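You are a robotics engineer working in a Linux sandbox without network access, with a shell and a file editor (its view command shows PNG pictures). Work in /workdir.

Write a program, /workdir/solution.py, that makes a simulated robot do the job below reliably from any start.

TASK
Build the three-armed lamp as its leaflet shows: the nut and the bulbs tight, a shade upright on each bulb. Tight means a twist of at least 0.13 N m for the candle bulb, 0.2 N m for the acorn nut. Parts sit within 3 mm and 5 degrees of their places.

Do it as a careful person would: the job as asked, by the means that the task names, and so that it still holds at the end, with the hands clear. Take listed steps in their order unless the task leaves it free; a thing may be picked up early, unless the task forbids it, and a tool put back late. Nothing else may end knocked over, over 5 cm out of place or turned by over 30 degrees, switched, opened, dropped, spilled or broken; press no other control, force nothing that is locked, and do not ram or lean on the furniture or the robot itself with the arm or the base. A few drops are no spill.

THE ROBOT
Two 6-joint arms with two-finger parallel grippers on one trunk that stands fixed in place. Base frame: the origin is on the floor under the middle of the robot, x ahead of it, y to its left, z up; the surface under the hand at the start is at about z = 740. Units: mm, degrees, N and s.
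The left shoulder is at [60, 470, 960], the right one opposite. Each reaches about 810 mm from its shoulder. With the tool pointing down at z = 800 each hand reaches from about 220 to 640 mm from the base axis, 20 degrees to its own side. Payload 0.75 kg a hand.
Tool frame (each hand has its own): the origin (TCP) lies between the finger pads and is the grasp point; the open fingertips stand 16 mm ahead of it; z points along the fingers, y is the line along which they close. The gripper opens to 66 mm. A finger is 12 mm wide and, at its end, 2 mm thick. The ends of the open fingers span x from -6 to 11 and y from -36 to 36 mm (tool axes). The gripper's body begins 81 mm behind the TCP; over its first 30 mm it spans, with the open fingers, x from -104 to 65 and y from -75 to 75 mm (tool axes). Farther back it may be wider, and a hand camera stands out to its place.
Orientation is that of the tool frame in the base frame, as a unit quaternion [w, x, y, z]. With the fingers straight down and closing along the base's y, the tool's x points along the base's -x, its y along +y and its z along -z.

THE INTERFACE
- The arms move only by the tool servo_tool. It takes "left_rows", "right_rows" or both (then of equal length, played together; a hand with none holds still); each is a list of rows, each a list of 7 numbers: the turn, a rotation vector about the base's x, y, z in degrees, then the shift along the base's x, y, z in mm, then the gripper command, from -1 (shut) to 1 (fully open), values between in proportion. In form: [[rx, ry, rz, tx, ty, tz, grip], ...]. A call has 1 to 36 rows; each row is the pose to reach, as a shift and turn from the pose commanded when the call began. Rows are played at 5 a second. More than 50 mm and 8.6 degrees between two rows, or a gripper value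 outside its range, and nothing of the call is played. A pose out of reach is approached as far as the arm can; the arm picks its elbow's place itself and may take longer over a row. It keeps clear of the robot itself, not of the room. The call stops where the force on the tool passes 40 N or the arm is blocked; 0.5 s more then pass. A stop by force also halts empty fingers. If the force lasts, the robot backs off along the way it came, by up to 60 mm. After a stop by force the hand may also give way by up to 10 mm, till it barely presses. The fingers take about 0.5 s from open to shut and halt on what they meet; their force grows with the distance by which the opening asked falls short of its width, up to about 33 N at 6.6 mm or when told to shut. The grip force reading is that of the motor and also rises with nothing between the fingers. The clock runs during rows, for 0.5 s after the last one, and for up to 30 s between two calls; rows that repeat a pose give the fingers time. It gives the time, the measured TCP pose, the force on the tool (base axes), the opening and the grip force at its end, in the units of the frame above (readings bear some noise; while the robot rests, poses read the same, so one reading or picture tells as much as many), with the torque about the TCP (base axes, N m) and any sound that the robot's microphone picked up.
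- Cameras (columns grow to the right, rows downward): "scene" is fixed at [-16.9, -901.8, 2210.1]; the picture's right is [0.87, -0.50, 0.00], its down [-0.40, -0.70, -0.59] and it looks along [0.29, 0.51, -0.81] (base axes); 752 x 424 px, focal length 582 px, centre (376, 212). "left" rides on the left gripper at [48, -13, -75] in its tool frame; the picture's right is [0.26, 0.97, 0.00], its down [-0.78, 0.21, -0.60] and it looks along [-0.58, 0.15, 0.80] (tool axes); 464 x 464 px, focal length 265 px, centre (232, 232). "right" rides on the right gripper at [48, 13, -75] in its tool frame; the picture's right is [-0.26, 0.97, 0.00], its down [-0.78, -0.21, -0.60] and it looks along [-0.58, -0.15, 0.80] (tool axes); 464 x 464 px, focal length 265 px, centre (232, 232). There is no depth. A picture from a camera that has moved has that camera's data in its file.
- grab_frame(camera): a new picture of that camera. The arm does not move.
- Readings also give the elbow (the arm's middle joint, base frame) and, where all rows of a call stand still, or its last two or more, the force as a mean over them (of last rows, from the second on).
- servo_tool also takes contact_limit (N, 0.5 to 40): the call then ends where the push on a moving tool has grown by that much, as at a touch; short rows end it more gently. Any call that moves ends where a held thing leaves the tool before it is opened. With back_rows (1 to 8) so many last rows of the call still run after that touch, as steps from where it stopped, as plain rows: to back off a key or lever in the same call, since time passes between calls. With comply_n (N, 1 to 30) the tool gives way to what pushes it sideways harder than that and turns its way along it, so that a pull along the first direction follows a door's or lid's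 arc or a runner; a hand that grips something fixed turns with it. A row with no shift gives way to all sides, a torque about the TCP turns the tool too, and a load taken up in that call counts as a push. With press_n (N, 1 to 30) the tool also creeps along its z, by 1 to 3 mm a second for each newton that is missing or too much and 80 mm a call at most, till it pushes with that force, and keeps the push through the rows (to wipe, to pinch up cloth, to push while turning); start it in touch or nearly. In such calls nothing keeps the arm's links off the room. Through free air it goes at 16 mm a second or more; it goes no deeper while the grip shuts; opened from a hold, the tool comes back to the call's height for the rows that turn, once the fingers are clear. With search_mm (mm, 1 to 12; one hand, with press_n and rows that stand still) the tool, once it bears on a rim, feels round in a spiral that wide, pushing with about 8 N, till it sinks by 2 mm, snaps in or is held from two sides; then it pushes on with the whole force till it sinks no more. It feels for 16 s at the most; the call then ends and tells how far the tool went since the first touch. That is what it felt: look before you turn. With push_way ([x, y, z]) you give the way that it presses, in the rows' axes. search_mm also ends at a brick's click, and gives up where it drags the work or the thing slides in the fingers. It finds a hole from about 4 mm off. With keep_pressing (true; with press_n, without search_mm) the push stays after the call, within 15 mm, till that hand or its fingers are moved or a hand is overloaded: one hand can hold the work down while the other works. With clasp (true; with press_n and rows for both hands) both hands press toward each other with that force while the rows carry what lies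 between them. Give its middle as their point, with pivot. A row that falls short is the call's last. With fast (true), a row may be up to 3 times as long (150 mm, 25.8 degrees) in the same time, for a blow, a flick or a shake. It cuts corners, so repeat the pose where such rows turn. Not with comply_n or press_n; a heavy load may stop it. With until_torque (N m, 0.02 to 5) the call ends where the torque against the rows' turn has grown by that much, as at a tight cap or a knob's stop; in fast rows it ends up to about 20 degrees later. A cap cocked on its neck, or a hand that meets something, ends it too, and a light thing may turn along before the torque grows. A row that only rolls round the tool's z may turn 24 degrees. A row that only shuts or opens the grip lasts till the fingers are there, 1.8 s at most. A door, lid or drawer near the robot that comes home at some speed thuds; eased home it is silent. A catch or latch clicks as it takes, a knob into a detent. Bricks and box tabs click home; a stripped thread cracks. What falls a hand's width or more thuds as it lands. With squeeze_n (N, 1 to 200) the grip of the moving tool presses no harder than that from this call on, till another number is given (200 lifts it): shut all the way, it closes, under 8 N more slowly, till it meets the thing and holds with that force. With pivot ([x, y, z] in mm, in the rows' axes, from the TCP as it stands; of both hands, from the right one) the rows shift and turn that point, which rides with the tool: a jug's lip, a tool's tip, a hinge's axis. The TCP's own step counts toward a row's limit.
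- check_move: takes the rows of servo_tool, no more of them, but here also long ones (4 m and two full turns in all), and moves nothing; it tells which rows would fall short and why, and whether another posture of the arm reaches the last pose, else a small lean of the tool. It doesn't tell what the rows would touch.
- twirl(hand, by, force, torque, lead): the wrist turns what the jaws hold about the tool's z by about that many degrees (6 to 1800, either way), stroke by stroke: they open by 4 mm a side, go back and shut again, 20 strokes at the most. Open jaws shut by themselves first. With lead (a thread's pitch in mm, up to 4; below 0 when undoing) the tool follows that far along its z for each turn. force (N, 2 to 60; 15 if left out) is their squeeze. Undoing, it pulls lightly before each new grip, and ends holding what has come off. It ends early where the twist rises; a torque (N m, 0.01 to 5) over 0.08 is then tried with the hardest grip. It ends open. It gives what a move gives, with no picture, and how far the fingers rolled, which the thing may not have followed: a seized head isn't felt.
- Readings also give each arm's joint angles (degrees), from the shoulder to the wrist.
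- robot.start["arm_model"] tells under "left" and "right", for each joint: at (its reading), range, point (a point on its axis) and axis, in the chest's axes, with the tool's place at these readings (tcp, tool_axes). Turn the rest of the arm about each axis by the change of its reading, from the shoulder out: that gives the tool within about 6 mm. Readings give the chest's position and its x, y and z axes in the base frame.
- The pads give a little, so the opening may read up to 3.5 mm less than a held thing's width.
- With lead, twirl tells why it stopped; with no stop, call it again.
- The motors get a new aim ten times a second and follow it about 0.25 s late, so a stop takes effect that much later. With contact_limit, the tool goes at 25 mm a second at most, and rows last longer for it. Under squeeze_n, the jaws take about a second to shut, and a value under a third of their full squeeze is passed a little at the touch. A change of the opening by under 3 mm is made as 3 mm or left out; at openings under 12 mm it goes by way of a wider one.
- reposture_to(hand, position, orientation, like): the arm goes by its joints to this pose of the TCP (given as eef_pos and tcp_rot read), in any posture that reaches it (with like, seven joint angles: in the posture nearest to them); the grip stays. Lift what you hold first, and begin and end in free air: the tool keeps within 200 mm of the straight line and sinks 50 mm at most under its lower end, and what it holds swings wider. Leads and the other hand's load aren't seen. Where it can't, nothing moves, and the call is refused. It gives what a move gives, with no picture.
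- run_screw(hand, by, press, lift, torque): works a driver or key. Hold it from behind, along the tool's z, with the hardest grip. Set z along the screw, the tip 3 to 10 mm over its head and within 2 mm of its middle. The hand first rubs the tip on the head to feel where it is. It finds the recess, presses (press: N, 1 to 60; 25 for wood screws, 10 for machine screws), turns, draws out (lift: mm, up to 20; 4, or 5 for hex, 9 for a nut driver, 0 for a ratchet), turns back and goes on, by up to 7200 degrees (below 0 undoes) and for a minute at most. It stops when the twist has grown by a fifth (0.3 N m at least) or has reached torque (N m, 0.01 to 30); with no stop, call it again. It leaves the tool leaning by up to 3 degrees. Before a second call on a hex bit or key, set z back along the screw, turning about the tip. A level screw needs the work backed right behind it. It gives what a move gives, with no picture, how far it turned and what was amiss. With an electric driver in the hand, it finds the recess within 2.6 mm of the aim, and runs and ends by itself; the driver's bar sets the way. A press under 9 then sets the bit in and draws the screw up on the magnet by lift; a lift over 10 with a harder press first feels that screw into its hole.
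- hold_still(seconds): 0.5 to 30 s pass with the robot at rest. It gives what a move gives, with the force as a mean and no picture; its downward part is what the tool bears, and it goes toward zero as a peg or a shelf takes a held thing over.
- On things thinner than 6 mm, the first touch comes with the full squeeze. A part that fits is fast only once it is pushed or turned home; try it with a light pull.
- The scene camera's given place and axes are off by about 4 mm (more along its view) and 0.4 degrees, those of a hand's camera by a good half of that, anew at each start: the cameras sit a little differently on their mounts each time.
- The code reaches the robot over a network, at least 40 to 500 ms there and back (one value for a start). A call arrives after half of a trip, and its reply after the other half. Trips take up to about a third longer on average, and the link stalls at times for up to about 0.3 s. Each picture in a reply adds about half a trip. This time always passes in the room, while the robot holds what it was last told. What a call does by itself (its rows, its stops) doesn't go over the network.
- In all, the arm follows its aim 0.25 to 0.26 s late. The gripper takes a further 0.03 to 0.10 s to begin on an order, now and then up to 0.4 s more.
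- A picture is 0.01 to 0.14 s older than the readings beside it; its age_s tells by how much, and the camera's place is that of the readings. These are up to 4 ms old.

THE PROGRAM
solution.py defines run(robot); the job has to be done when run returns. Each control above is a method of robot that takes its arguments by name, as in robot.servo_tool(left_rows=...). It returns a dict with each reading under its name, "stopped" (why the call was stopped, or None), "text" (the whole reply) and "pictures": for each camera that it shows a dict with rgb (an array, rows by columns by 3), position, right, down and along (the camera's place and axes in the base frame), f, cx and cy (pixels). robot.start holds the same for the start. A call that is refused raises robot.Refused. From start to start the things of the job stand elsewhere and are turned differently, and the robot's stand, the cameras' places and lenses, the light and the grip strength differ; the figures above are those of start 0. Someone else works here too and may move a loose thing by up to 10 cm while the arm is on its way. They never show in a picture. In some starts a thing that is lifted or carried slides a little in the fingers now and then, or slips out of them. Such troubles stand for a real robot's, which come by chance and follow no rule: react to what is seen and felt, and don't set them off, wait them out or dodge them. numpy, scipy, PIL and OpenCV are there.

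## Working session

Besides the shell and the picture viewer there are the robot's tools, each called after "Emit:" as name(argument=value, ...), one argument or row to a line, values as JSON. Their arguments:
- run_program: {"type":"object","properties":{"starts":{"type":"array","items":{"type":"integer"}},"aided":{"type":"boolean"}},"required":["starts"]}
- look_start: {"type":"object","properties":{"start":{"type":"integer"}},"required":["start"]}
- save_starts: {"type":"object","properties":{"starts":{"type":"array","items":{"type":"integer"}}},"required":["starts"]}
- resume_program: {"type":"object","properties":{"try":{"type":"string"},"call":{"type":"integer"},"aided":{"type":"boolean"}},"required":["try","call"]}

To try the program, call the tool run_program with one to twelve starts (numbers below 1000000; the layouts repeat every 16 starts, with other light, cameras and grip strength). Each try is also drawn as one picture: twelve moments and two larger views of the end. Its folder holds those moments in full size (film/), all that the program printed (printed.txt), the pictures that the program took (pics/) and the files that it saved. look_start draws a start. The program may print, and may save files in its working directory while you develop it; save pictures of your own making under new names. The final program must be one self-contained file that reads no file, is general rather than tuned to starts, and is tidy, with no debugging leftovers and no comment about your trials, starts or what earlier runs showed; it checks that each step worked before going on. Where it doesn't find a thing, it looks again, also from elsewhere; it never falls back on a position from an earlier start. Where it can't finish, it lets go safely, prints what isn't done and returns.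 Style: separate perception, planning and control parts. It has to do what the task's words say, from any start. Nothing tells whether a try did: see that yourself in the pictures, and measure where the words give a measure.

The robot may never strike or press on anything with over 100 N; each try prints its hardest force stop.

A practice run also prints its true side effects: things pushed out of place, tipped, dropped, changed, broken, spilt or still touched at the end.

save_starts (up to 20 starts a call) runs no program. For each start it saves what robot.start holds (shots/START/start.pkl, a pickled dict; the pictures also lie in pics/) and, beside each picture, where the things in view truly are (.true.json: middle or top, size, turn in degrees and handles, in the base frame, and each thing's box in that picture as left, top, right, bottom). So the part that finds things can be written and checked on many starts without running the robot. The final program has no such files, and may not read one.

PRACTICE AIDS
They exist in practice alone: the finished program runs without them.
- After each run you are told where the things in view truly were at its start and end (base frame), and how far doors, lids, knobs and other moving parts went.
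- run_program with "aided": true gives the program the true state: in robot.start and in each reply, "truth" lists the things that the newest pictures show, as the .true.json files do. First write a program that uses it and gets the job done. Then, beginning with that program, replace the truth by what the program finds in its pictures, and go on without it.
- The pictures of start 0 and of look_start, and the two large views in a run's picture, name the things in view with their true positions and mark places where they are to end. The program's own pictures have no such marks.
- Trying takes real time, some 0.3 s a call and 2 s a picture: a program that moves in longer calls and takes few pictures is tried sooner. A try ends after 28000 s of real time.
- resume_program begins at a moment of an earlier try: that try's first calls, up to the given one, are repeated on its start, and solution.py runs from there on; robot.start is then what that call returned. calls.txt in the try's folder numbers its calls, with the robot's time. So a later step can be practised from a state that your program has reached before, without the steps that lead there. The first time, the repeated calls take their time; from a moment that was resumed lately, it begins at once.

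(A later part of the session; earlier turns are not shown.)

View /workdir/v/a.png

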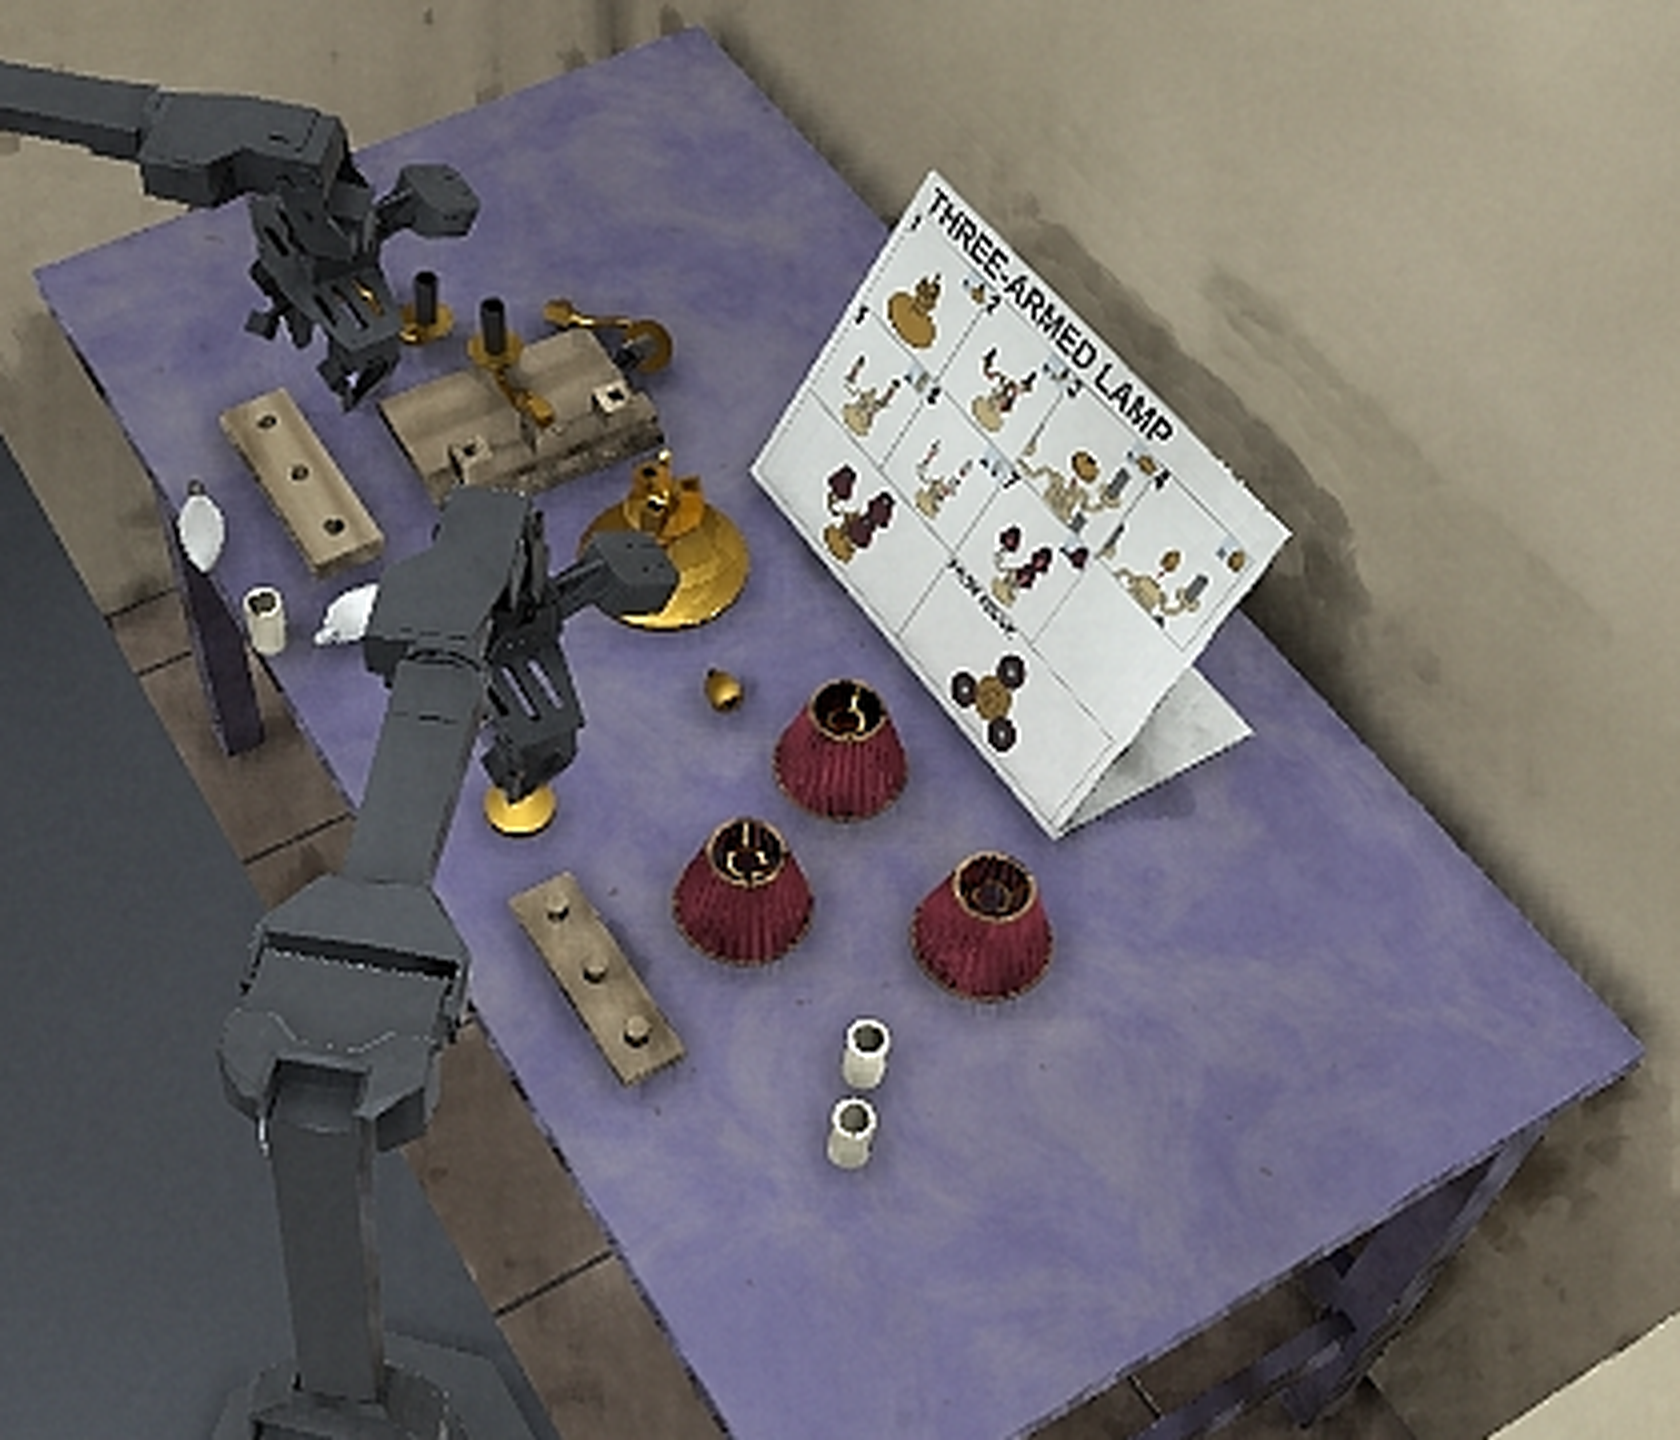

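View /workdir/v/b.png

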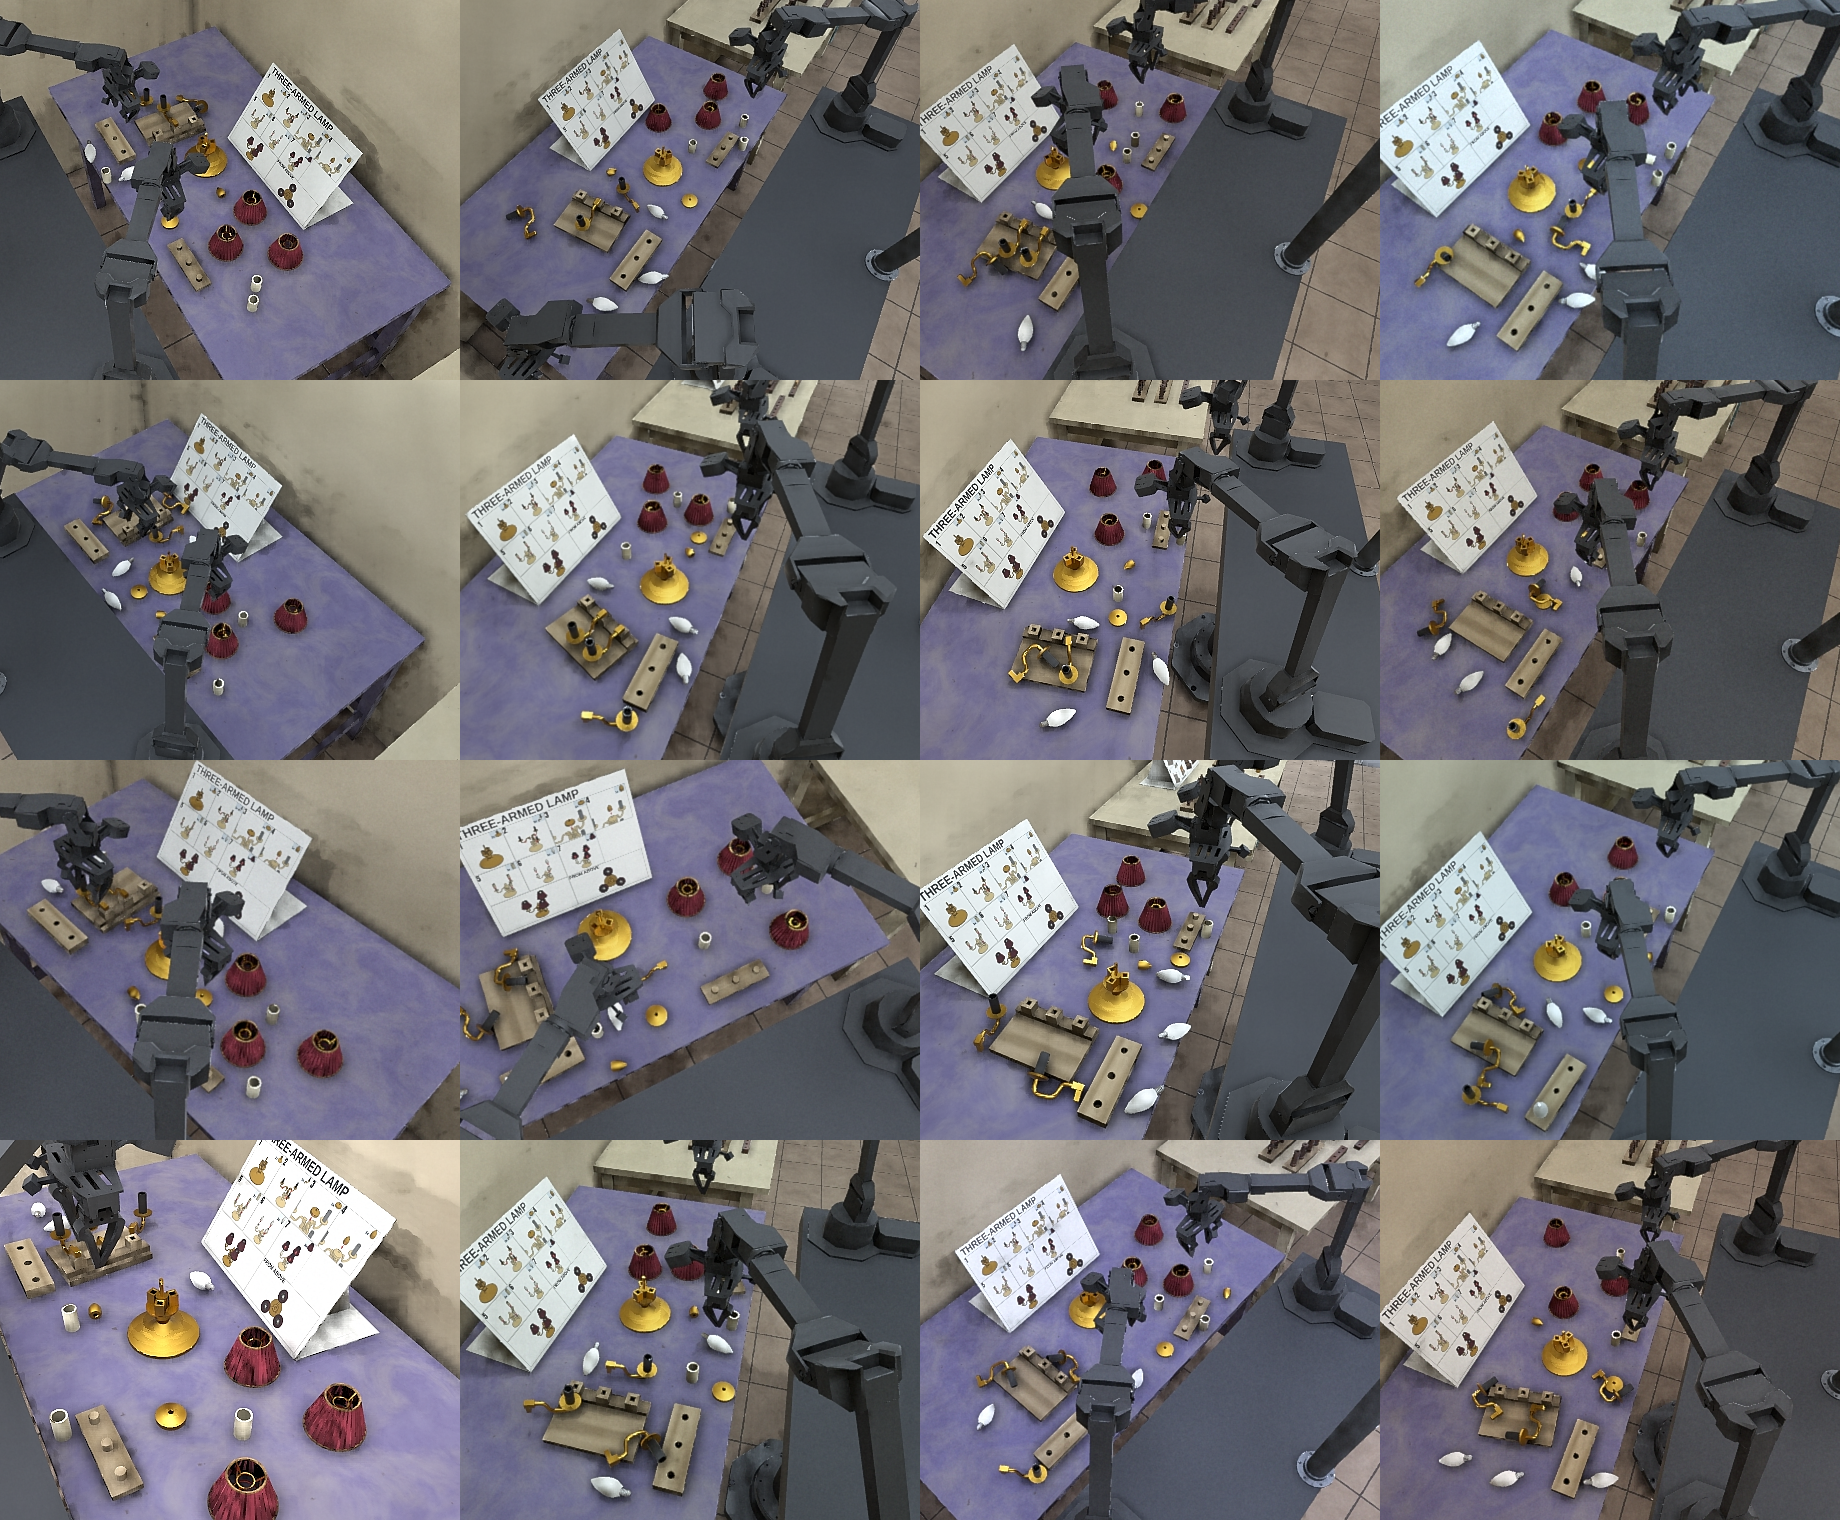

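```bash
cd /workdir; cat > tt.py <<'E'
import json,pickle,sys
for i in range(16):
    print('== start',i)
    d=pickle.load(open(f'shots/{i}/start.pkl','rb'))
    print('  L',d['left_eef_pos'],d['left_tcp_rot'],'R',d['right_eef_pos'],'cam',d['pictures']['scene']['position'],d['pictures']['scene']['f'],d['pictures']['left']['f'],d['pictures']['right']['f'],d['chest position'])
    seen={}
    for c in ['scene','left','right']:
        for t in json.load(open(f'shots/{i}/pics/000_{c}.true.json'))['things']:
            seen[(t['name'],tuple(t['centre']))]=t
    for k in sorted(seen):
        t=seen[k]
        ex={a:b for a,b in t.items() if a not in('name','centre','size','yaw','tilt','foot_top_z','box')}
        print('   ',t['name'],[int(x) for x in t['centre']],'yaw',int(t['yaw']),'tilt',t['tilt'],ex if ex else '')
E
python3 tt.py
```

```text
== start 0
  L [369.7, 194.3, 1023.5] [-0.007, 0.003, 1.0, 0.006] R [316.7, -157.7, 1042.5] cam [ -16.9 -901.8 2210.1] 582.5 265.1 265.1 [0.0, -0.1, 959.9]
    acorn nut [577, -14, 753] yaw 85 tilt 90 
    candle bulb [293, 332, 757] yaw -178 tilt 96 
    candle bulb [359, 187, 757] yaw -37 tilt 103 
    candle bulb [382, 61, 757] yaw -60 tilt 103 
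    candle sleeve [296, 211, 764] yaw -42 tilt 0 
    candle sleeve [456, -384, 764] yaw 7 tilt 0 
    candle sleeve [497, -339, 764] yaw -107 tilt 0 
    column cover [392, -29, 748] yaw -32 tilt 0 
    lamp arm [530, 464, 783] yaw -55 tilt 4 
    lamp arm [576, 317, 805] yaw 88 tilt 1 
    lamp arm [685, 353, 764] yaw -56 tilt 60 
    lamp column [606, 124, 807] yaw -113 tilt 0 
    sleeve board [370, -185, 753] yaw -90 tilt 0 
    small red shade [494, -183, 778] yaw -180 tilt 0 
    small red shade [623, -115, 778] yaw -82 tilt 0 
    small red shade [629, -294, 778] yaw 100 tilt 0 
== start 1
  L [361.4, 667.9, 955.9] [-0.011, -0.002, 1.0, -0.008] R [311.3, -168.1, 1089.7] cam [ 129.6  618.2 1758.1] 348.8 265.1 265.1 [-0.1, -0.3, 960.0]
    acorn nut [643, 126, 753] yaw -116 tilt 90 
    candle bulb [311, 360, 757] yaw -27 tilt 103 
    candle bulb [388, 503, 757] yaw 140 tilt 103 
    candle bulb [422, 173, 757] yaw -72 tilt 103 
    candle sleeve [316, -235, 764] yaw 45 tilt 0 
    candle sleeve [364, -337, 764] yaw 42 tilt 0 
    candle sleeve [464, -120, 764] yaw -47 tilt 0 
    column cover [359, 71, 748] yaw 79 tilt 0 
    lamp arm [528, 184, 783] yaw -24 tilt 4 
    lamp arm [580, 317, 805] yaw 97 tilt 1 
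    lamp arm [759, 443, 756] yaw -34 tilt 105 
    lamp column [505, 13, 807] yaw -94 tilt 0 
    sleeve board [370, -185, 753] yaw -90 tilt 0 
    small red shade [489, -287, 778] yaw -90 tilt 0 
    small red shade [540, -443, 778] yaw 126 tilt 0 
    small red shade [642, -167, 778] yaw -176 tilt 0 
== start 2
  L [340.3, 94.5, 1038.7] [-0.007, 0.003, 1.0, 0.01] R [342.9, -238.1, 1037.8] cam [ -18.   554.2 1667.2] 361.6 265.1 265.1 [-0.1, -0.0, 960.2]
    acorn nut [414, -171, 753] yaw 115 tilt 90 
    candle bulb [292, 468, 757] yaw -121 tilt 103 
    candle bulb [370, 126, 757] yaw 52 tilt 103 
    candle bulb [466, 159, 757] yaw 109 tilt 103 
    candle sleeve [347, -149, 764] yaw -77 tilt 0 
    candle sleeve [358, -228, 764] yaw 19 tilt 0 
    candle sleeve [417, -371, 764] yaw -25 tilt 0 
    column cover [217, 12, 748] yaw -135 tilt 0 
    lamp arm [391, 282, 805] yaw 97 tilt 1 
    lamp arm [457, 290, 805] yaw 97 tilt 1 
    lamp arm [489, 397, 763] yaw -111 tilt 123 
    lamp column [520, 12, 807] yaw 90 tilt 0 
    sleeve board [270, -235, 753] yaw -90 tilt 0 
    small red shade [308, -436, 778] yaw -155 tilt 0 
    small red shade [352, -25, 778] yaw -36 tilt 0 
    small red shade [566, -372, 778] yaw -6 tilt 0 
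== start 3
  L [347.6, 62.3, 1009.8] [-0.006, 0.002, 1.0, 0.01] R [313.6, -162.9, 1062.4] cam [ 156.9  487.5 1699.9] 381.3 265.1 265.1 [0.1, -0.1, 960.1]
    acorn nut [529, 199, 753] yaw 162 tilt 90 
    candle bulb [303, 177, 757] yaw 122 tilt 103 
    candle bulb [303, 262, 757] yaw 149 tilt 96 
    candle bulb [484, 473, 757] yaw 2 tilt 103 
    candle sleeve [300, -165, 764] yaw -40 tilt 0 
    candle sleeve [312, -278, 764] yaw -43 tilt 0 
    candle sleeve [361, -221, 753] yaw 100 tilt 90 
    column cover [506, -104, 748] yaw 51 tilt 0 
    lamp arm [413, 127, 757] yaw 8 tilt 90 
    lamp arm [436, 28, 783] yaw 79 tilt 4 
    lamp arm [652, 392, 773] yaw -94 tilt 42 
    lamp column [591, 63, 807] yaw 172 tilt 0 
    sleeve board [411, -202, 753] yaw -81 tilt 0 
    small red shade [484, -372, 778] yaw 18 tilt 0 
    small red shade [633, -342, 778] yaw 180 tilt 0 
    small red shade [662, -156, 778] yaw -25 tilt 0 
== start 4
  L [342.6, 85.6, 1004.5] [-0.007, 0.002, 1.0, 0.008] R [365.2, -201.5, 1007.3] cam [-190.6 -876.8 2240.3] 582.5 265.1 265.1 [0.2, -0.0, 960.1]
    acorn nut [312, -58, 753] yaw -46 tilt 90 
    arm rack [476, 314, 767] yaw 88 tilt 0 
    candle bulb [221, 84, 757] yaw -149 tilt 103 
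    candle bulb [318, 166, 757] yaw 119 tilt 103 
    candle bulb [562, 99, 757] yaw 11 tilt 103 
    candle sleeve [291, -350, 764] yaw -16 tilt 0 
    candle sleeve [489, -224, 764] yaw -72 tilt 0 
    column cover [307, 63, 748] yaw -99 tilt 0 
    lamp arm [394, 426, 756] yaw 31 tilt 105 
    lamp arm [502, 182, 783] yaw 162 tilt 4 
    lamp arm [630, 300, 763] yaw 103 tilt 62 
    lamp column [420, 50, 807] yaw -90 tilt 0 
    sleeve board [270, -185, 753] yaw -90 tilt 0 
    small red shade [393, -239, 778] yaw -87 tilt 0 
    small red shade [474, -107, 778] yaw -7 tilt 0 
    small red shade [614, -303, 778] yaw -119 tilt 0 
== start 5
  L [271.9, 100.5, 1070.4] [-0.005, 0.002, 1.0, 0.01] R [357.0, -216.9, 1058.9] cam [ 199.1  741.7 1610.4] 388.3 265.1 265.1 [0.1, 0.1, 960.0]
    acorn nut [446, -68, 753] yaw -37 tilt 90 
    candle bulb [316, 305, 757] yaw -125 tilt 103 
    candle bulb [363, 193, 757] yaw -79 tilt 103 
    candle bulb [627, 161, 757] yaw -66 tilt 103 
    candle sleeve [390, -324, 764] yaw 154 tilt 0 
    candle sleeve [569, -274, 764] yaw -145 tilt 0 
    candle sleeve [617, 20, 764] yaw 120 tilt 0 
    column cover [443, -146, 748] yaw 130 tilt 0 
    lamp arm [415, 491, 783] yaw -160 tilt 4 
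    lamp arm [508, 343, 805] yaw 70 tilt 1 
    lamp arm [570, 320, 805] yaw 70 tilt 1 
    lamp column [466, 77, 807] yaw 178 tilt 0 
    sleeve board [370, -185, 753] yaw -90 tilt 0 
    small red shade [480, -250, 778] yaw -90 tilt 0 
    small red shade [609, -153, 778] yaw 13 tilt 0 
    small red shade [682, -345, 778] yaw -16 tilt 0 
== start 6
  L [332.0, 121.6, 990.4] [-0.007, 0.002, 1.0, 0.01] R [260.0, -126.2, 1071.5] cam [ 339.8  761.1 1655. ] 356.1 265.1 265.1 [0.0, -0.1, 960.0]
    acorn nut [452, 99, 753] yaw 52 tilt 90 
    candle bulb [303, 407, 757] yaw 64 tilt 103 
    candle bulb [521, 584, 757] yaw 156 tilt 103 
    candle bulb [533, 327, 757] yaw 127 tilt 103 
    candle sleeve [306, -45, 764] yaw -67 tilt 0 
    candle sleeve [430, -94, 764] yaw 35 tilt 0 
    candle sleeve [459, 215, 764] yaw -132 tilt 0 
    column cover [444, 283, 748] yaw 170 tilt 0 
    lamp arm [334, 262, 783] yaw -132 tilt 4 
    lamp arm [531, 454, 800] yaw 107 tilt 5 
    lamp arm [618, 477, 771] yaw -120 tilt 105 
    lamp column [607, 159, 807] yaw -166 tilt 0 
    sleeve board [370, -85, 753] yaw -90 tilt 0 
    small red shade [447, -332, 778] yaw 6 tilt 0 
    small red shade [545, -24, 778] yaw 17 tilt 0 
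    small red shade [625, -245, 778] yaw -104 tilt 0 
== start 7
  L [340.2, 92.4, 1003.8] [-0.007, 0.002, 1.0, 0.009] R [312.7, -164.8, 1059.1] cam [ 117.9  565.6 1686.8] 348.9 265.1 265.1 [-0.0, -0.0, 959.9]
    acorn nut [493, -127, 753] yaw -97 tilt 90 
    candle bulb [429, 42, 757] yaw -111 tilt 103 
    candle bulb [502, 477, 757] yaw -166 tilt 103 
    candle bulb [635, 438, 757] yaw -139 tilt 103 
    candle sleeve [314, -197, 764] yaw -29 tilt 0 
    candle sleeve [354, -54, 764] yaw 130 tilt 0 
    candle sleeve [419, -138, 776] yaw -50 tilt 0 
    column cover [473, 166, 748] yaw -123 tilt 0 
    lamp arm [317, 470, 783] yaw 80 tilt 4 
    lamp arm [477, 148, 758] yaw 0 tilt 105 
    lamp arm [719, 385, 756] yaw 134 tilt 105 
    lamp column [611, 57, 807] yaw -88 tilt 0 
    sleeve board [397, -119, 753] yaw -93 tilt 0 
    small red shade [418, -382, 778] yaw -15 tilt 0 
    small red shade [606, -375, 778] yaw -167 tilt 0 
    small red shade [613, -195, 778] yaw -100 tilt 0 
== start 8
  L [339.6, 98.6, 1022.5] [-0.007, 0.002, 1.0, 0.009] R [365.2, -201.4, 1008.7] cam [-104.1 -692.8 1905.9] 582.5 265.1 265.1 [0.0, 0.2, 960.1]
    acorn nut [343, -18, 753] yaw -97 tilt 90 
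    candle bulb [409, 415, 757] yaw 35 tilt 103 
    candle bulb [570, 411, 757] yaw -34 tilt 103 
    candle bulb [635, -3, 757] yaw 174 tilt 103 
    candle sleeve [313, -81, 764] yaw 45 tilt 0 
    candle sleeve [367, -382, 764] yaw 70 tilt 0 
    candle sleeve [533, -288, 764] yaw -101 tilt 0 
    column cover [454, -133, 748] yaw -178 tilt 0 
    lamp arm [444, 269, 805] yaw 90 tilt 1 
    lamp arm [510, 269, 805] yaw 90 tilt 1 
    lamp arm [512, 136, 783] yaw -14 tilt 4 
    lamp column [487, 8, 807] yaw -95 tilt 0 
    sleeve board [320, -235, 753] yaw -90 tilt 0 
    small red shade [431, -292, 778] yaw -92 tilt 0 
    small red shade [538, -428, 778] yaw 93 tilt 0 
    small red shade [573, -167, 778] yaw 64 tilt 0 
== start 9
  L [343.0, 81.4, 965.0] [-0.007, 0.003, 1.0, 0.01] R [412.9, -303.8, 1003.8] cam [  85.6   98.4 1905.8] 487.3 265.1 265.1 [-0.0, -0.0, 960.0]
    acorn nut [259, 108, 753] yaw -108 tilt 90 
    candle bulb [328, 335, 789] yaw -87 tilt 0 
    candle bulb [363, 480, 757] yaw 18 tilt 103 
    candle bulb [378, 63, 757] yaw 104 tilt 103 
    candle sleeve [355, 122, 764] yaw -10 tilt 0 
    candle sleeve [443, -214, 764] yaw 168 tilt 0 
    candle sleeve [510, -440, 764] yaw -55 tilt 0 
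    column cover [329, -22, 748] yaw 123 tilt 0 
    lamp arm [427, -38, 783] yaw 90 tilt 4 
    lamp arm [508, 372, 758] yaw -151 tilt 79 
    lamp arm [583, 248, 768] yaw 153 tilt 80 
    lamp column [578, 5, 807] yaw -100 tilt 0 
    sleeve board [320, -235, 753] yaw -90 tilt 0 
    small red shade [378, -429, 778] yaw -2 tilt 0 
    small red shade [577, -231, 778] yaw -103 tilt 0 
    small red shade [621, -408, 778] yaw 76 tilt 0 
== start 10
  L [304.3, 182.2, 1075.8] [-0.006, 0.001, 1.0, 0.008] R [332.9, -116.7, 1020.8] cam [ 204.9  821.2 1501.6] 402.4 265.1 265.1 [0.1, 0.1, 960.2]
    acorn nut [438, 107, 753] yaw -164 tilt 90 
    candle bulb [301, 281, 757] yaw 169 tilt 103 
    candle bulb [306, 458, 757] yaw -11 tilt 103 
    candle bulb [358, 119, 757] yaw -62 tilt 103 
    candle sleeve [323, -91, 764] yaw -66 tilt 0 
    candle sleeve [492, 50, 764] yaw -134 tilt 0 
    candle sleeve [580, 0, 764] yaw 34 tilt 0 
    column cover [360, 42, 748] yaw 5 tilt 0 
    lamp arm [487, 490, 760] yaw 11 tilt 73 
    lamp arm [583, 101, 756] yaw -67 tilt 105 
    lamp arm [684, 440, 783] yaw -79 tilt 4 
    lamp column [463, 240, 807] yaw -9 tilt 0 
    sleeve board [370, -85, 753] yaw -90 tilt 0 
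    small red shade [479, -88, 778] yaw -176 tilt 0 
    small red shade [623, -99, 778] yaw -163 tilt 0 
    small red shade [637, -282, 778] yaw 89 tilt 0 
== start 11
  L [345.7, 71.0, 1018.7] [-0.007, 0.002, 1.0, 0.011] R [344.8, -236.3, 1072.3] cam [ 119.8  690.8 2018.8] 516.4 265.1 265.1 [-0.0, -0.1, 959.9]
    acorn nut [307, -100, 753] yaw -93 tilt 90 
    candle bulb [352, 139, 757] yaw -68 tilt 103 
    candle bulb [352, 436, 789] yaw -94 tilt 0 
    candle bulb [459, 186, 757] yaw 80 tilt 103 
    candle sleeve [311, -259, 764] yaw 52 tilt 0 
    candle sleeve [315, -52, 764] yaw -87 tilt 0 
    candle sleeve [508, -91, 764] yaw -99 tilt 0 
    column cover [344, 54, 748] yaw 72 tilt 0 
    lamp arm [484, 478, 783] yaw 7 tilt 4 
    lamp arm [545, 395, 766] yaw -72 tilt 104 
    lamp arm [597, 221, 764] yaw -20 tilt 60 
    lamp column [536, 32, 807] yaw -179 tilt 0 
    sleeve board [370, -185, 753] yaw -90 tilt 0 
    small red shade [478, -260, 778] yaw -84 tilt 0 
    small red shade [543, -419, 778] yaw -143 tilt 0 
    small red shade [638, -195, 778] yaw 68 tilt 0 
== start 12
  L [346.4, 68.6, 1007.8] [-0.007, 0.002, 1.0, 0.01] R [303.0, -182.8, 1089.9] cam [ 158.2 -744.5 1462. ] 546.4 265.1 265.1 [0.1, -0.0, 960.1]
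    acorn nut [364, 87, 753] yaw 75 tilt 90 
    arm rack [440, 273, 767] yaw 95 tilt 0 
    candle bulb [367, 506, 757] yaw 10 tilt 103 
    candle bulb [400, 418, 757] yaw 101 tilt 103 
    candle bulb [596, 67, 757] yaw 30 tilt 103 
    candle sleeve [217, -171, 764] yaw 158 tilt 0 
    candle sleeve [311, 70, 764] yaw 144 tilt 0 
    candle sleeve [476, -301, 764] yaw 6 tilt 0 
    column cover [387, -220, 748] yaw 122 tilt 0 
    lamp arm [374, 273, 805] yaw 95 tilt 1 
    lamp arm [440, 279, 805] yaw 95 tilt 1 
    lamp arm [561, 322, 784] yaw 51 tilt 6 
    lamp column [463, -27, 807] yaw -94 tilt 0 
    small red shade [413, -408, 778] yaw 91 tilt 0 
    small red shade [569, -181, 778] yaw 6 tilt 0 
    small red shade [619, -357, 778] yaw -5 tilt 0 
== start 13
  L [350.7, 29.9, 964.5] [-0.007, 0.003, 1.0, 0.01] R [462.0, -358.6, 1016.0] cam [ 325.5  628.6 1569.8] 418.8 265.1 265.1 [-0.0, 0.2, 960.0]
    acorn nut [431, -153, 753] yaw -77 tilt 90 
    bulb rack [385, 240, 751] yaw -90 tilt 0 
    candle bulb [353, -53, 757] yaw 100 tilt 103 
    candle bulb [493, 359, 757] yaw -72 tilt 103 
    candle bulb [640, 73, 757] yaw 25 tilt 103 
    candle sleeve [325, -132, 764] yaw 50 tilt 0 
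    candle sleeve [393, 57, 764] yaw 73 tilt 0 
    column cover [314, 77, 748] yaw -89 tilt 0 
    lamp arm [464, 279, 767] yaw -137 tilt 81 
    lamp arm [532, 88, 783] yaw -171 tilt 4 
    lamp arm [664, 230, 799] yaw -158 tilt 4 
    lamp column [560, -120, 807] yaw 85 tilt 0 
    sleeve board [358, -337, 753] yaw -69 tilt 0 
    small red shade [485, -328, 778] yaw -92 tilt 0 
    small red shade [609, -295, 778] yaw 179 tilt 0 
    small red shade [615, -518, 778] yaw -119 tilt 0 
== start 14
  L [343.1, 82.8, 987.1] [-0.006, 0.002, 1.0, 0.009] R [346.6, -233.2, 1032.3] cam [-125.4  612.  2034.3] 505.8 265.1 265.1 [0.0, -0.0, 960.1]
    acorn nut [286, -363, 753] yaw 116 tilt 90 
    candle bulb [298, 67, 757] yaw -130 tilt 103 
    candle bulb [409, 60, 757] yaw -108 tilt 103 
    candle bulb [533, 427, 757] yaw -129 tilt 103 
    candle sleeve [269, -217, 764] yaw -106 tilt 0 
    candle sleeve [395, -410, 764] yaw -167 tilt 0 
    candle sleeve [422, -187, 764] yaw 24 tilt 0 
    column cover [306, -74, 748] yaw -17 tilt 0 
    lamp arm [335, 465, 783] yaw -145 tilt 4 
    lamp arm [478, 171, 764] yaw -20 tilt 60 
    lamp arm [596, 327, 766] yaw -119 tilt 104 
    lamp column [574, -35, 807] yaw -18 tilt 0 
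    sleeve board [315, -221, 753] yaw -78 tilt 0 
    small red shade [430, -300, 778] yaw -90 tilt 0 
    small red shade [564, -223, 778] yaw -71 tilt 0 
    small red shade [648, -410, 778] yaw 26 tilt 0 
== start 15
  L [333.6, 118.4, 1035.2] [-0.007, 0.002, 1.0, 0.009] R [371.3, -191.0, 1016.3] cam [ 287.5  653.7 1738. ] 377.0 265.1 265.1 [0.0, 0.1, 960.0]
    acorn nut [647, 33, 753] yaw 172 tilt 90 
    candle bulb [307, 423, 757] yaw 147 tilt 103 
    candle bulb [527, 500, 757] yaw -32 tilt 103 
    candle bulb [671, 502, 757] yaw -41 tilt 103 
    candle sleeve [363, -265, 764] yaw -51 tilt 0 
    candle sleeve [393, 14, 764] yaw -40 tilt 0 
    candle sleeve [480, -332, 764] yaw 106 tilt 0 
    column cover [354, 156, 748] yaw 65 tilt 0 
    lamp arm [358, 167, 759] yaw 140 tilt 77 
    lamp arm [536, 360, 772] yaw 97 tilt 105 
    lamp arm [664, 321, 763] yaw -29 tilt 88 
    lamp column [524, 113, 807] yaw -82 tilt 0 
    sleeve board [355, -91, 753] yaw -90 tilt 0 
    small red shade [460, -213, 778] yaw -177 tilt 0 
    small red shade [595, -64, 778] yaw 103 tilt 0 
    small red shade [740, -363, 778] yaw 165 tilt 0 
```

```bash
cd /workdir; cat > u.py <<'E'
import numpy as np, pickle, json
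def ray(c,u,v):
    d=np.array(c['along'])+np.array(c['right'])*(u-c['cx'])/c['f']+np.array(c['down'])*(v-c['cy'])/c['f']
    return d/np.linalg.norm(d)
def hit(c,u,v,z):
    d=ray(c,u,v);p=np.array(c['position']);return p+d*(z-p[2])/d[2]
E
python3 -c "
from u import *
d=pickle.load(open('shots/0/start.pkl','rb'));c=d['pictures']['scene']
print(hit(c,408,157,740),hit(c,484,249,740),hit(c,533,223,740))
for z in (900,950,980,1000):print(hit(c,453,83,z),hit(c,543,173,z))
print(hit(c,229,108,740),hit(c,395,47,740),hit(c,630,303,740))
"
python3 -c "
from PIL import Image
W=Image.new('RGB',(4*464,2*464))
for k,i in enumerate([2,9,12,13]):
    W.paste(Image.open(f'shots/{i}/pics/000_left.png').rotate(180),(k*464,0))
    W.paste(Image.open(f'shots/{i}/pics/000_right.png').rotate(180),(k*464,464))
W.save('v/b.png')
"
```

```text
[726.94105232 180.32773606 740.        ] [ 731.53902306 -245.05710753  740.        ] [ 919.19236139 -242.89011242  740.        ]
[948.67834574 267.8646345  900.        ] [ 956.83903433 -187.65285678  900.        ]
[911.82702348 223.22435382 950.        ] [ 919.67625919 -214.90830076  950.        ]
[889.71623013 196.44018541 980.        ] [ 897.3785941  -231.26156715  980.        ]
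[ 874.97570123  178.58407313 1000.        ] [ 882.51348404 -242.16374475 1000.        ]
[290.92274566 701.32067086 740.        ] [986.75066403 699.38584608 740.        ] [ 980.89945457 -595.09490288  740.        ]
```

View /workdir/v/b.png

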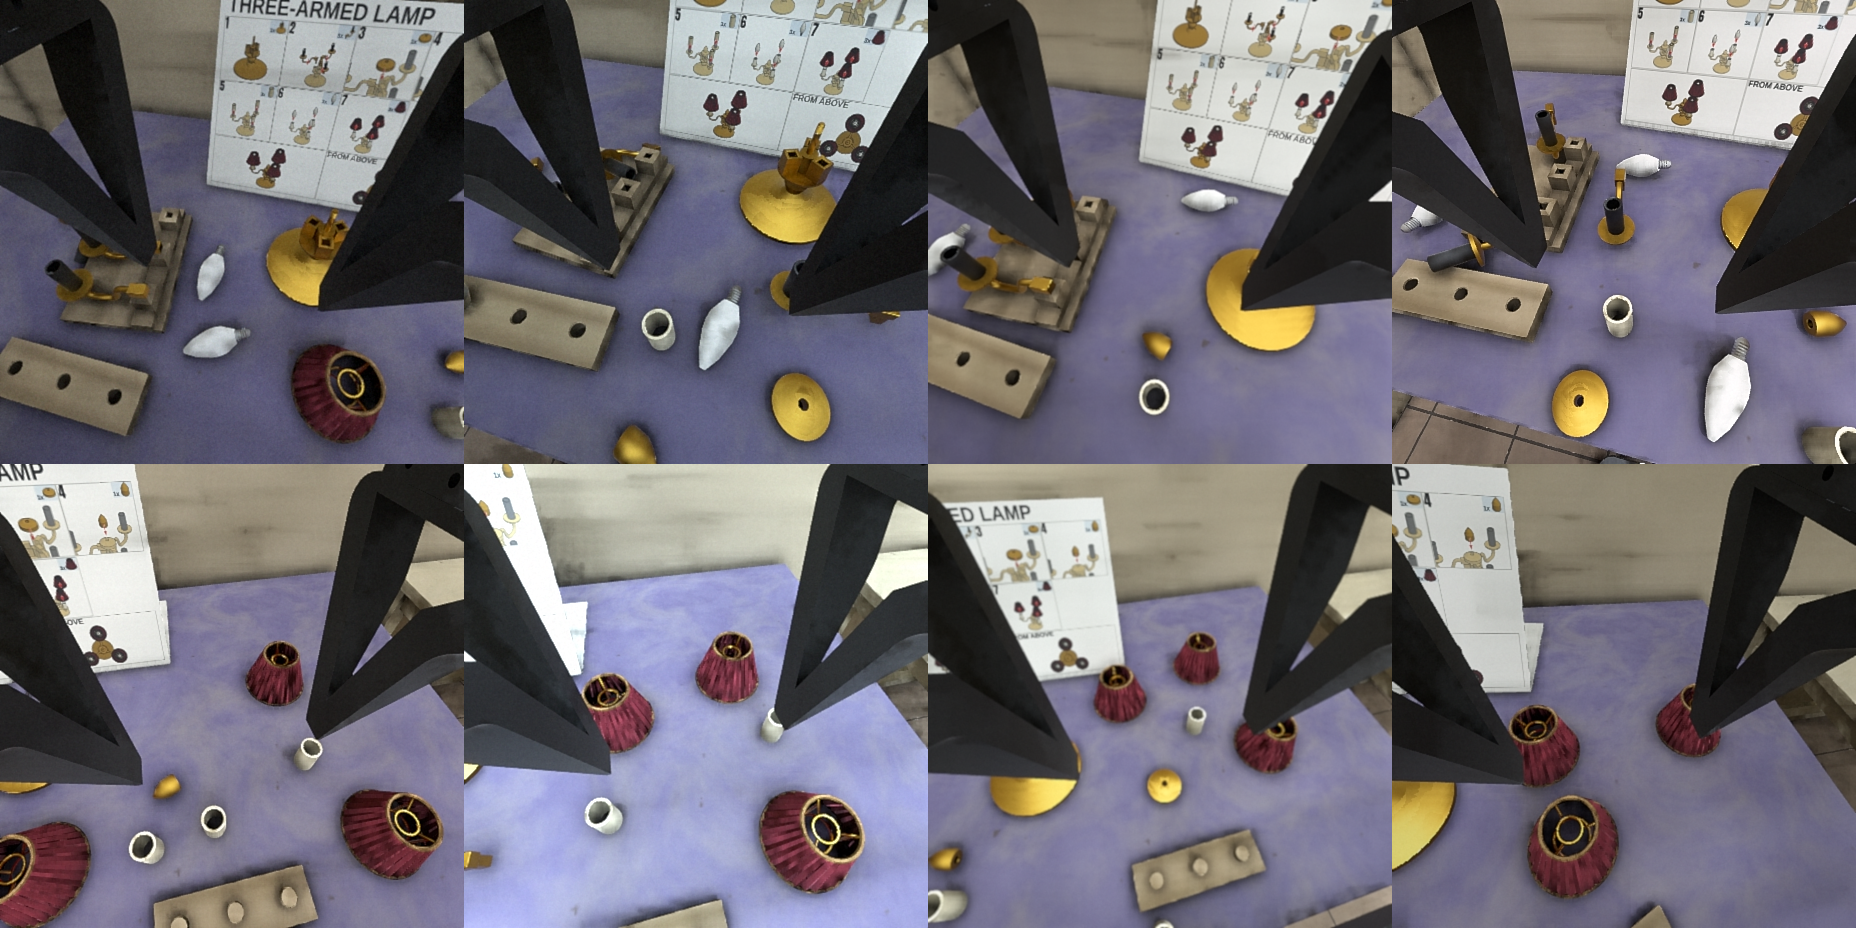

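```bash
cd /workdir; cat > xlib.py <<'E'
import numpy as np, pickle, time
from scipy.spatial.transform import Rotation as Rot
def quatR(q): return Rot.from_quat([q[1],q[2],q[3],q[0]]).as_matrix()
def rv(R): return Rot.from_matrix(R).as_rotvec(degrees=True)
def RV(v): return Rot.from_rotvec(v,degrees=True).as_matrix()
def unit(v): v=np.asarray(v,float); return v/np.linalg.norm(v)
DOWN=np.diag([-1.,1,-1])
class X:
    def __init__(s,robot):
        s.r=robot; s.last=robot.start; s.grip={'left':1.,'right':1.}; s.log=[]
        s.cmd={h:s.pose(h) for h in('left','right')}
        s.cam={}
        for h in('left','right'):
            p,R=s.pose(h); c=robot.start['pictures'][h]
            s.cam[h]=(R.T@(np.array(c['position'])-p),R.T@np.array([c['right'],c['down'],c['along']]).T)
    def pose(s,h): return np.array(s.last[h+'_eef_pos']),quatR(s.last[h+'_tcp_rot'])
    def move(s,h,p,R=None,grip=None,step=35,astep=7,hold=1,**kw):
        p0,R0=s.cmd[h]
        if R is None:R=R0
        if grip is not None:s.grip[h]=grip
        d=np.array(p)-p0; r=rv(R@R0.T)
        n=int(max(1,np.ceil(np.linalg.norm(d)/step),np.ceil(np.linalg.norm(r)/astep)))
        if n+hold>36:
            s.move(h,p0+d/2,RV(r/2)@R0,None,step,astep,0,**kw); return s.move(h,p,R,None,step,astep,hold,**kw)
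        rows=[[*(r*min(k,n)/n),*(d*min(k,n)/n),s.grip[h]] for k in range(1,n+1+hold)]
        t=time.time()
        o=s.r.servo_tool(**{h+'_rows':[[float(x) for x in r_] for r_ in rows]},**kw); s.last=o
        s.cmd[h]=(np.array(p,float),R)
        pm,Rm=s.pose(h)
        print('move',h,np.round(p),'err',np.round(pm-p,1),np.round(rv(Rm@R.T),1),'F',o[h+'_contact_force'],'q',o[h+'_joint angles'],o['stopped'],'pics',list(o.get('pictures',{})),'t',o['clock'],round(time.time()-t,1))
        return o
    def look(s,h,target,direction,dist,up=(1,0,0)):
        a=unit(direction); dn=unit(np.array(up)-a*(a@np.array(up))); Rc=np.array([np.cross(dn,a),dn,a]).T
        R=Rc@s.cam[h][1].T; p=np.array(target)-a*dist-R@s.cam[h][0]
        return s.move(h,p,R)
    def snap(s,c,tag=''):
        o=s.r.grab_frame(camera=c); s.log.append((tag,c,o)); return o
    def save(s): pickle.dump(s.log,open('log.pkl','wb'))
E
cat > e1.py <<'E'
def run(robot):
    x=X(robot)
    print(x.cam)
    o=x.move('left',[400,200,1050],DOWN); print(o.keys()); print(o['text'])
    n=np.array([0.85,0,-0.53])
    def P(y,s): return np.array([729+156*s,y,740+250*s])
    for y,s in [(130,0.75),(20,0.75),(130,0.45),(20,0.45),(60,0.3)]:
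        x.look('left',P(y,s)+[0,0,25],n,170,(0,0,1)); o=x.snap('left')
    print(o['text'])
    x.move('left',[400,350,1050],DOWN)
    for y,s in [(-70,0.75),(-170,0.75),(-70,0.45),(-100,0.3)]:
        x.look('right',P(y,s)+[0,0,25],n,170,(0,0,1)); x.snap('right')
    x.save()
E
cat xlib.py e1.py > solution.py
```

```text
(no output)
```

Emit:
run_program(
  starts=[0],
  aided=true,
)

```text
start 0: the program ran to its end; ended at 18 s after 20 calls; force stops 0; side effects: none; picture: runs/002_start0/film.png
truly, at the start (base frame, mm): lamp column middle [606.0, 124.0, 807.0], turned -113.0 degrees; lamp arm middle [530.0, 464.0, 783.0], turned -55.0 degrees; candle sleeve middle [296.0, 211.0, 764.0], turned -42.0 degrees; small red shade middle [623.0, -115.0, 778.0], turned -82.0 degrees; lamp arm middle [576.0, 317.0, 805.0], turned 88.0 degrees; candle sleeve middle [456.0, -384.0, 764.0], turned 7.0 degrees; small red shade middle [629.0, -294.0, 778.0], turned 100.0 degrees; lamp arm middle [685.0, 353.0, 764.0], turned -56.0 degrees; candle sleeve middle [497.0, -339.0, 764.0], turned -107.0 degrees; small red shade middle [494.0, -183.0, 778.0], turned -180.0 degrees; column cover middle [392.0, -29.0, 748.0], turned -32.0 degrees; candle bulb middle [382.0, 61.0, 757.0], turned -60.0 degrees; candle bulb middle [293.0, 332.0, 757.0], turned -178.0 degrees; candle bulb middle [359.0, 187.0, 757.0], turned -37.0 degrees; acorn nut middle [577.0, -14.0, 753.0], turned 85.0 degrees; sleeve board middle [370.0, -185.0, 753.0], turned -90.0 degrees
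truly, at the end (base frame, mm): lamp column middle [606.0, 124.0, 807.0], turned -113.0 degrees; lamp arm middle [530.0, 464.0, 783.0], turned -55.0 degrees; candle sleeve middle [296.0, 211.0, 764.0], turned -42.0 degrees; small red shade middle [623.0, -115.0, 778.0], turned -82.0 degrees; lamp arm middle [576.0, 317.0, 805.0], turned 88.0 degrees; candle sleeve middle [456.0, -384.0, 764.0], turned 7.0 degrees; small red shade middle [629.0, -294.0, 778.0], turned 100.0 degrees; lamp arm middle [685.0, 353.0, 764.0], turned -56.0 degrees; candle sleeve middle [497.0, -339.0, 764.0], turned -107.0 degrees; small red shade middle [494.0, -183.0, 778.0], turned -180.0 degrees; column cover middle [392.0, -29.0, 748.0], turned -32.0 degrees; candle bulb middle [382.0, 61.0, 757.0], turned -60.0 degrees; candle bulb middle [293.0, 332.0, 757.0], turned -178.0 degrees; candle bulb middle [359.0, 187.0, 757.0], turned -37.0 degrees; acorn nut middle [577.0, -14.0, 753.0], turned 85.0 degrees; sleeve board middle [370.0, -185.0, 753.0], turned -90.0 degrees
ght_joint angles', 'right_elbow', "left joints allow a turn about the tool's z of", 'chest position', 'chest axes', 'truth', 'pictures'])
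clock: 1.2
left_eef_pos: [397.2, 198.7, 1050.7]
left_tcp_rot: [0.0, -0.002, 1.0, 0.001]
left_contact_force: [-5.0, 4.2, -2.6]
left_torque: [0.02, -0.06, 0.06]
left_grip_width: 66.0
left_grasp_force: 0.1
left_joint angles: [38.9, 14.7, 0.0, 72.3, -0.1, 93.1, 39.0]
left_elbow: [163.9, 386.1, 1235.0]
right_eef_pos: [316.9, -157.8, 1042.5]
right_tcp_rot: [-0.006, -0.002, 1.0, -0.008]
right_contact_force: [0.7, 0.0, 1.2]
right_torque: [-0.05, 0.11, 0.05]
right_grip_width: 66.0
right_grasp_force: 0.0
right_joint angles: [50.6, 9.5, 0.0, 81.3, 0.0, 90.4, 50.4]
right_elbow: [129.0, -385.9, 1246.2]
left joints allow a turn about the tool's z of: [210.0, -130.0]
chest position: [0.0, -0.1, 959.9]
chest axes: [[1.0, 0.0, 0.0], [0.0, 1.0, 0.0], [0.0, 0.0, 1.0]]
move left [775. 131. 990.] err [-230.4   39.5   34.8] [-2.2 13.2  8.7] F [-3.0, 1.3, -0.1] q [33.3, 51.2, 0.0, 15.0, -4.8, 106.9, 25.8] None pics [] t 2.9 1.7
move left [775.  21. 990.] err [-229.4  149.    15.6] [-0.9 14.9  8.9] F [0.4, 0.2, -2.7] q [33.3, 53.8, 0.0, 13.7, -4.9, 107.9, 25.6] None pics [] t 3.7 0.8
move left [728. 131. 915.] err [-229.5  147.9   27.7] [-1.9 13.8  9.2] F [5.9, -2.1, 0.3] q [25.0, 21.3, 0.0, 83.6, -3.9, 68.4, 20.7] None pics [] t 5.8 2.0
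move left [728.  21. 915.] err [-232.3  151.7   29.5] [-1.7 13.4  8.6] F [-4.9, 4.8, -0.8] q [36.2, 31.7, 0.0, 66.1, -5.1, 76.0, 31.0] None pics [] t 7.5 1.7
move left [705.  61. 878.] err [-229.6  150.5   26.5] [-1.5 14.1  9.2] F [5.5, -3.6, -0.2] q [33.8, 26.2, 0.0, 83.3, -5.2, 64.8, 30.2] None pics [] t 8.7 1.0
taken
move left [ 400  350 1050] err [-232.3  151.2   36.1] [-2.6 12.9  9.1] F [0.1, -1.1, -2.7] q [-16.1, -38.2, 0.0, 119.0, -0.1, 112.4, -7.1] None pics [] t 12.1 3.2
move right [775. -70. 991.] err [-268.6  -49.8   23.5] [ 0.9 13.9 -8.5] F [-5.3, -3.5, -2.0] q [40.1, 50.7, 0.0, 18.0, -6.0, 106.1, 31.6] None pics [] t 13.9 2.0
move right [ 775. -170.  991.] err [-263.5  -47.1   18.3] [ 1.  14.  -8.6] F [7.8, 5.5, 1.7] q [31.1, 29.0, 0.0, 58.4, -4.8, 86.9, 24.7] None pics [] t 15.4 1.5
move right [729. -70. 916.] err [-266.6  -50.7   32.6] [ 1.7 12.9 -8.3] F [0.7, 0.5, 1.7] q [43.3, 32.9, 0.0, 63.5, -6.3, 77.7, 37.7] None pics [] t 17.1 1.8
move right [ 705. -100.  878.] err [-269.3  -49.6   22.6] [ 0.6 13.9 -7.9] F [5.5, 5.2, -0.5] q [42.9, 28.0, 0.0, 81.1, -6.6, 66.4, 38.2] None pics [] t 18.4 1.2
```

```bash
cd /workdir; ls runs/002_start0 runs/002_start0/pics | head -40; cat runs/002_start0/calls.txt | cut -c1-200 | head -5; cat > m.py <<'E'
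import sys,glob
from PIL import Image, ImageDraw
# usage: m.py out cols scale files...
out,cols,sc=sys.argv[1],int(sys.argv[2]),float(sys.argv[3]); fs=sys.argv[4:]
ims=[]
for f in fs:
    im=Image.open(f).convert('RGB')
    if im.size==(464,464): im=im.rotate(180)
    im=im.resize((int(im.width*sc),int(im.height*sc)),Image.LANCZOS)
    ImageDraw.Draw(im).text((3,3),f.split('/')[-1],fill=(255,255,0)); ims.append(im)
w=max(i.width for i in ims);h=max(i.height for i in ims)
W=Image.new('RGB',(cols*w,((len(ims)+cols-1)//cols)*h))
for k,im in enumerate(ims):W.paste(im,((k%cols)*w,(k//cols)*h))
W.save(out)
E
python3 m.py v/a.png 3 1 runs/002_start0/pics/*.png
```

```text
runs/002_start0:
calls.txt
film
film.png
log.pkl
pics
printed.txt
solution.py

runs/002_start0/pics:
000_left.json
000_left.png
000_right.json
000_right.png
000_scene.json
000_scene.png
003_left.json
003_left.png
005_left.json
005_left.png
008_left.json
008_left.png
010_left.json
010_left.png
012_left.json
012_left.png
016_right.json
016_right.png
018_right.json
018_right.png
020_right.json
020_right.png
023_right.json
023_right.png
1 1.2 s servo_tool
2 2.9 s servo_tool
3 2.9 s grab_frame
4 3.7 s servo_tool
5 3.8 s grab_frame
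```

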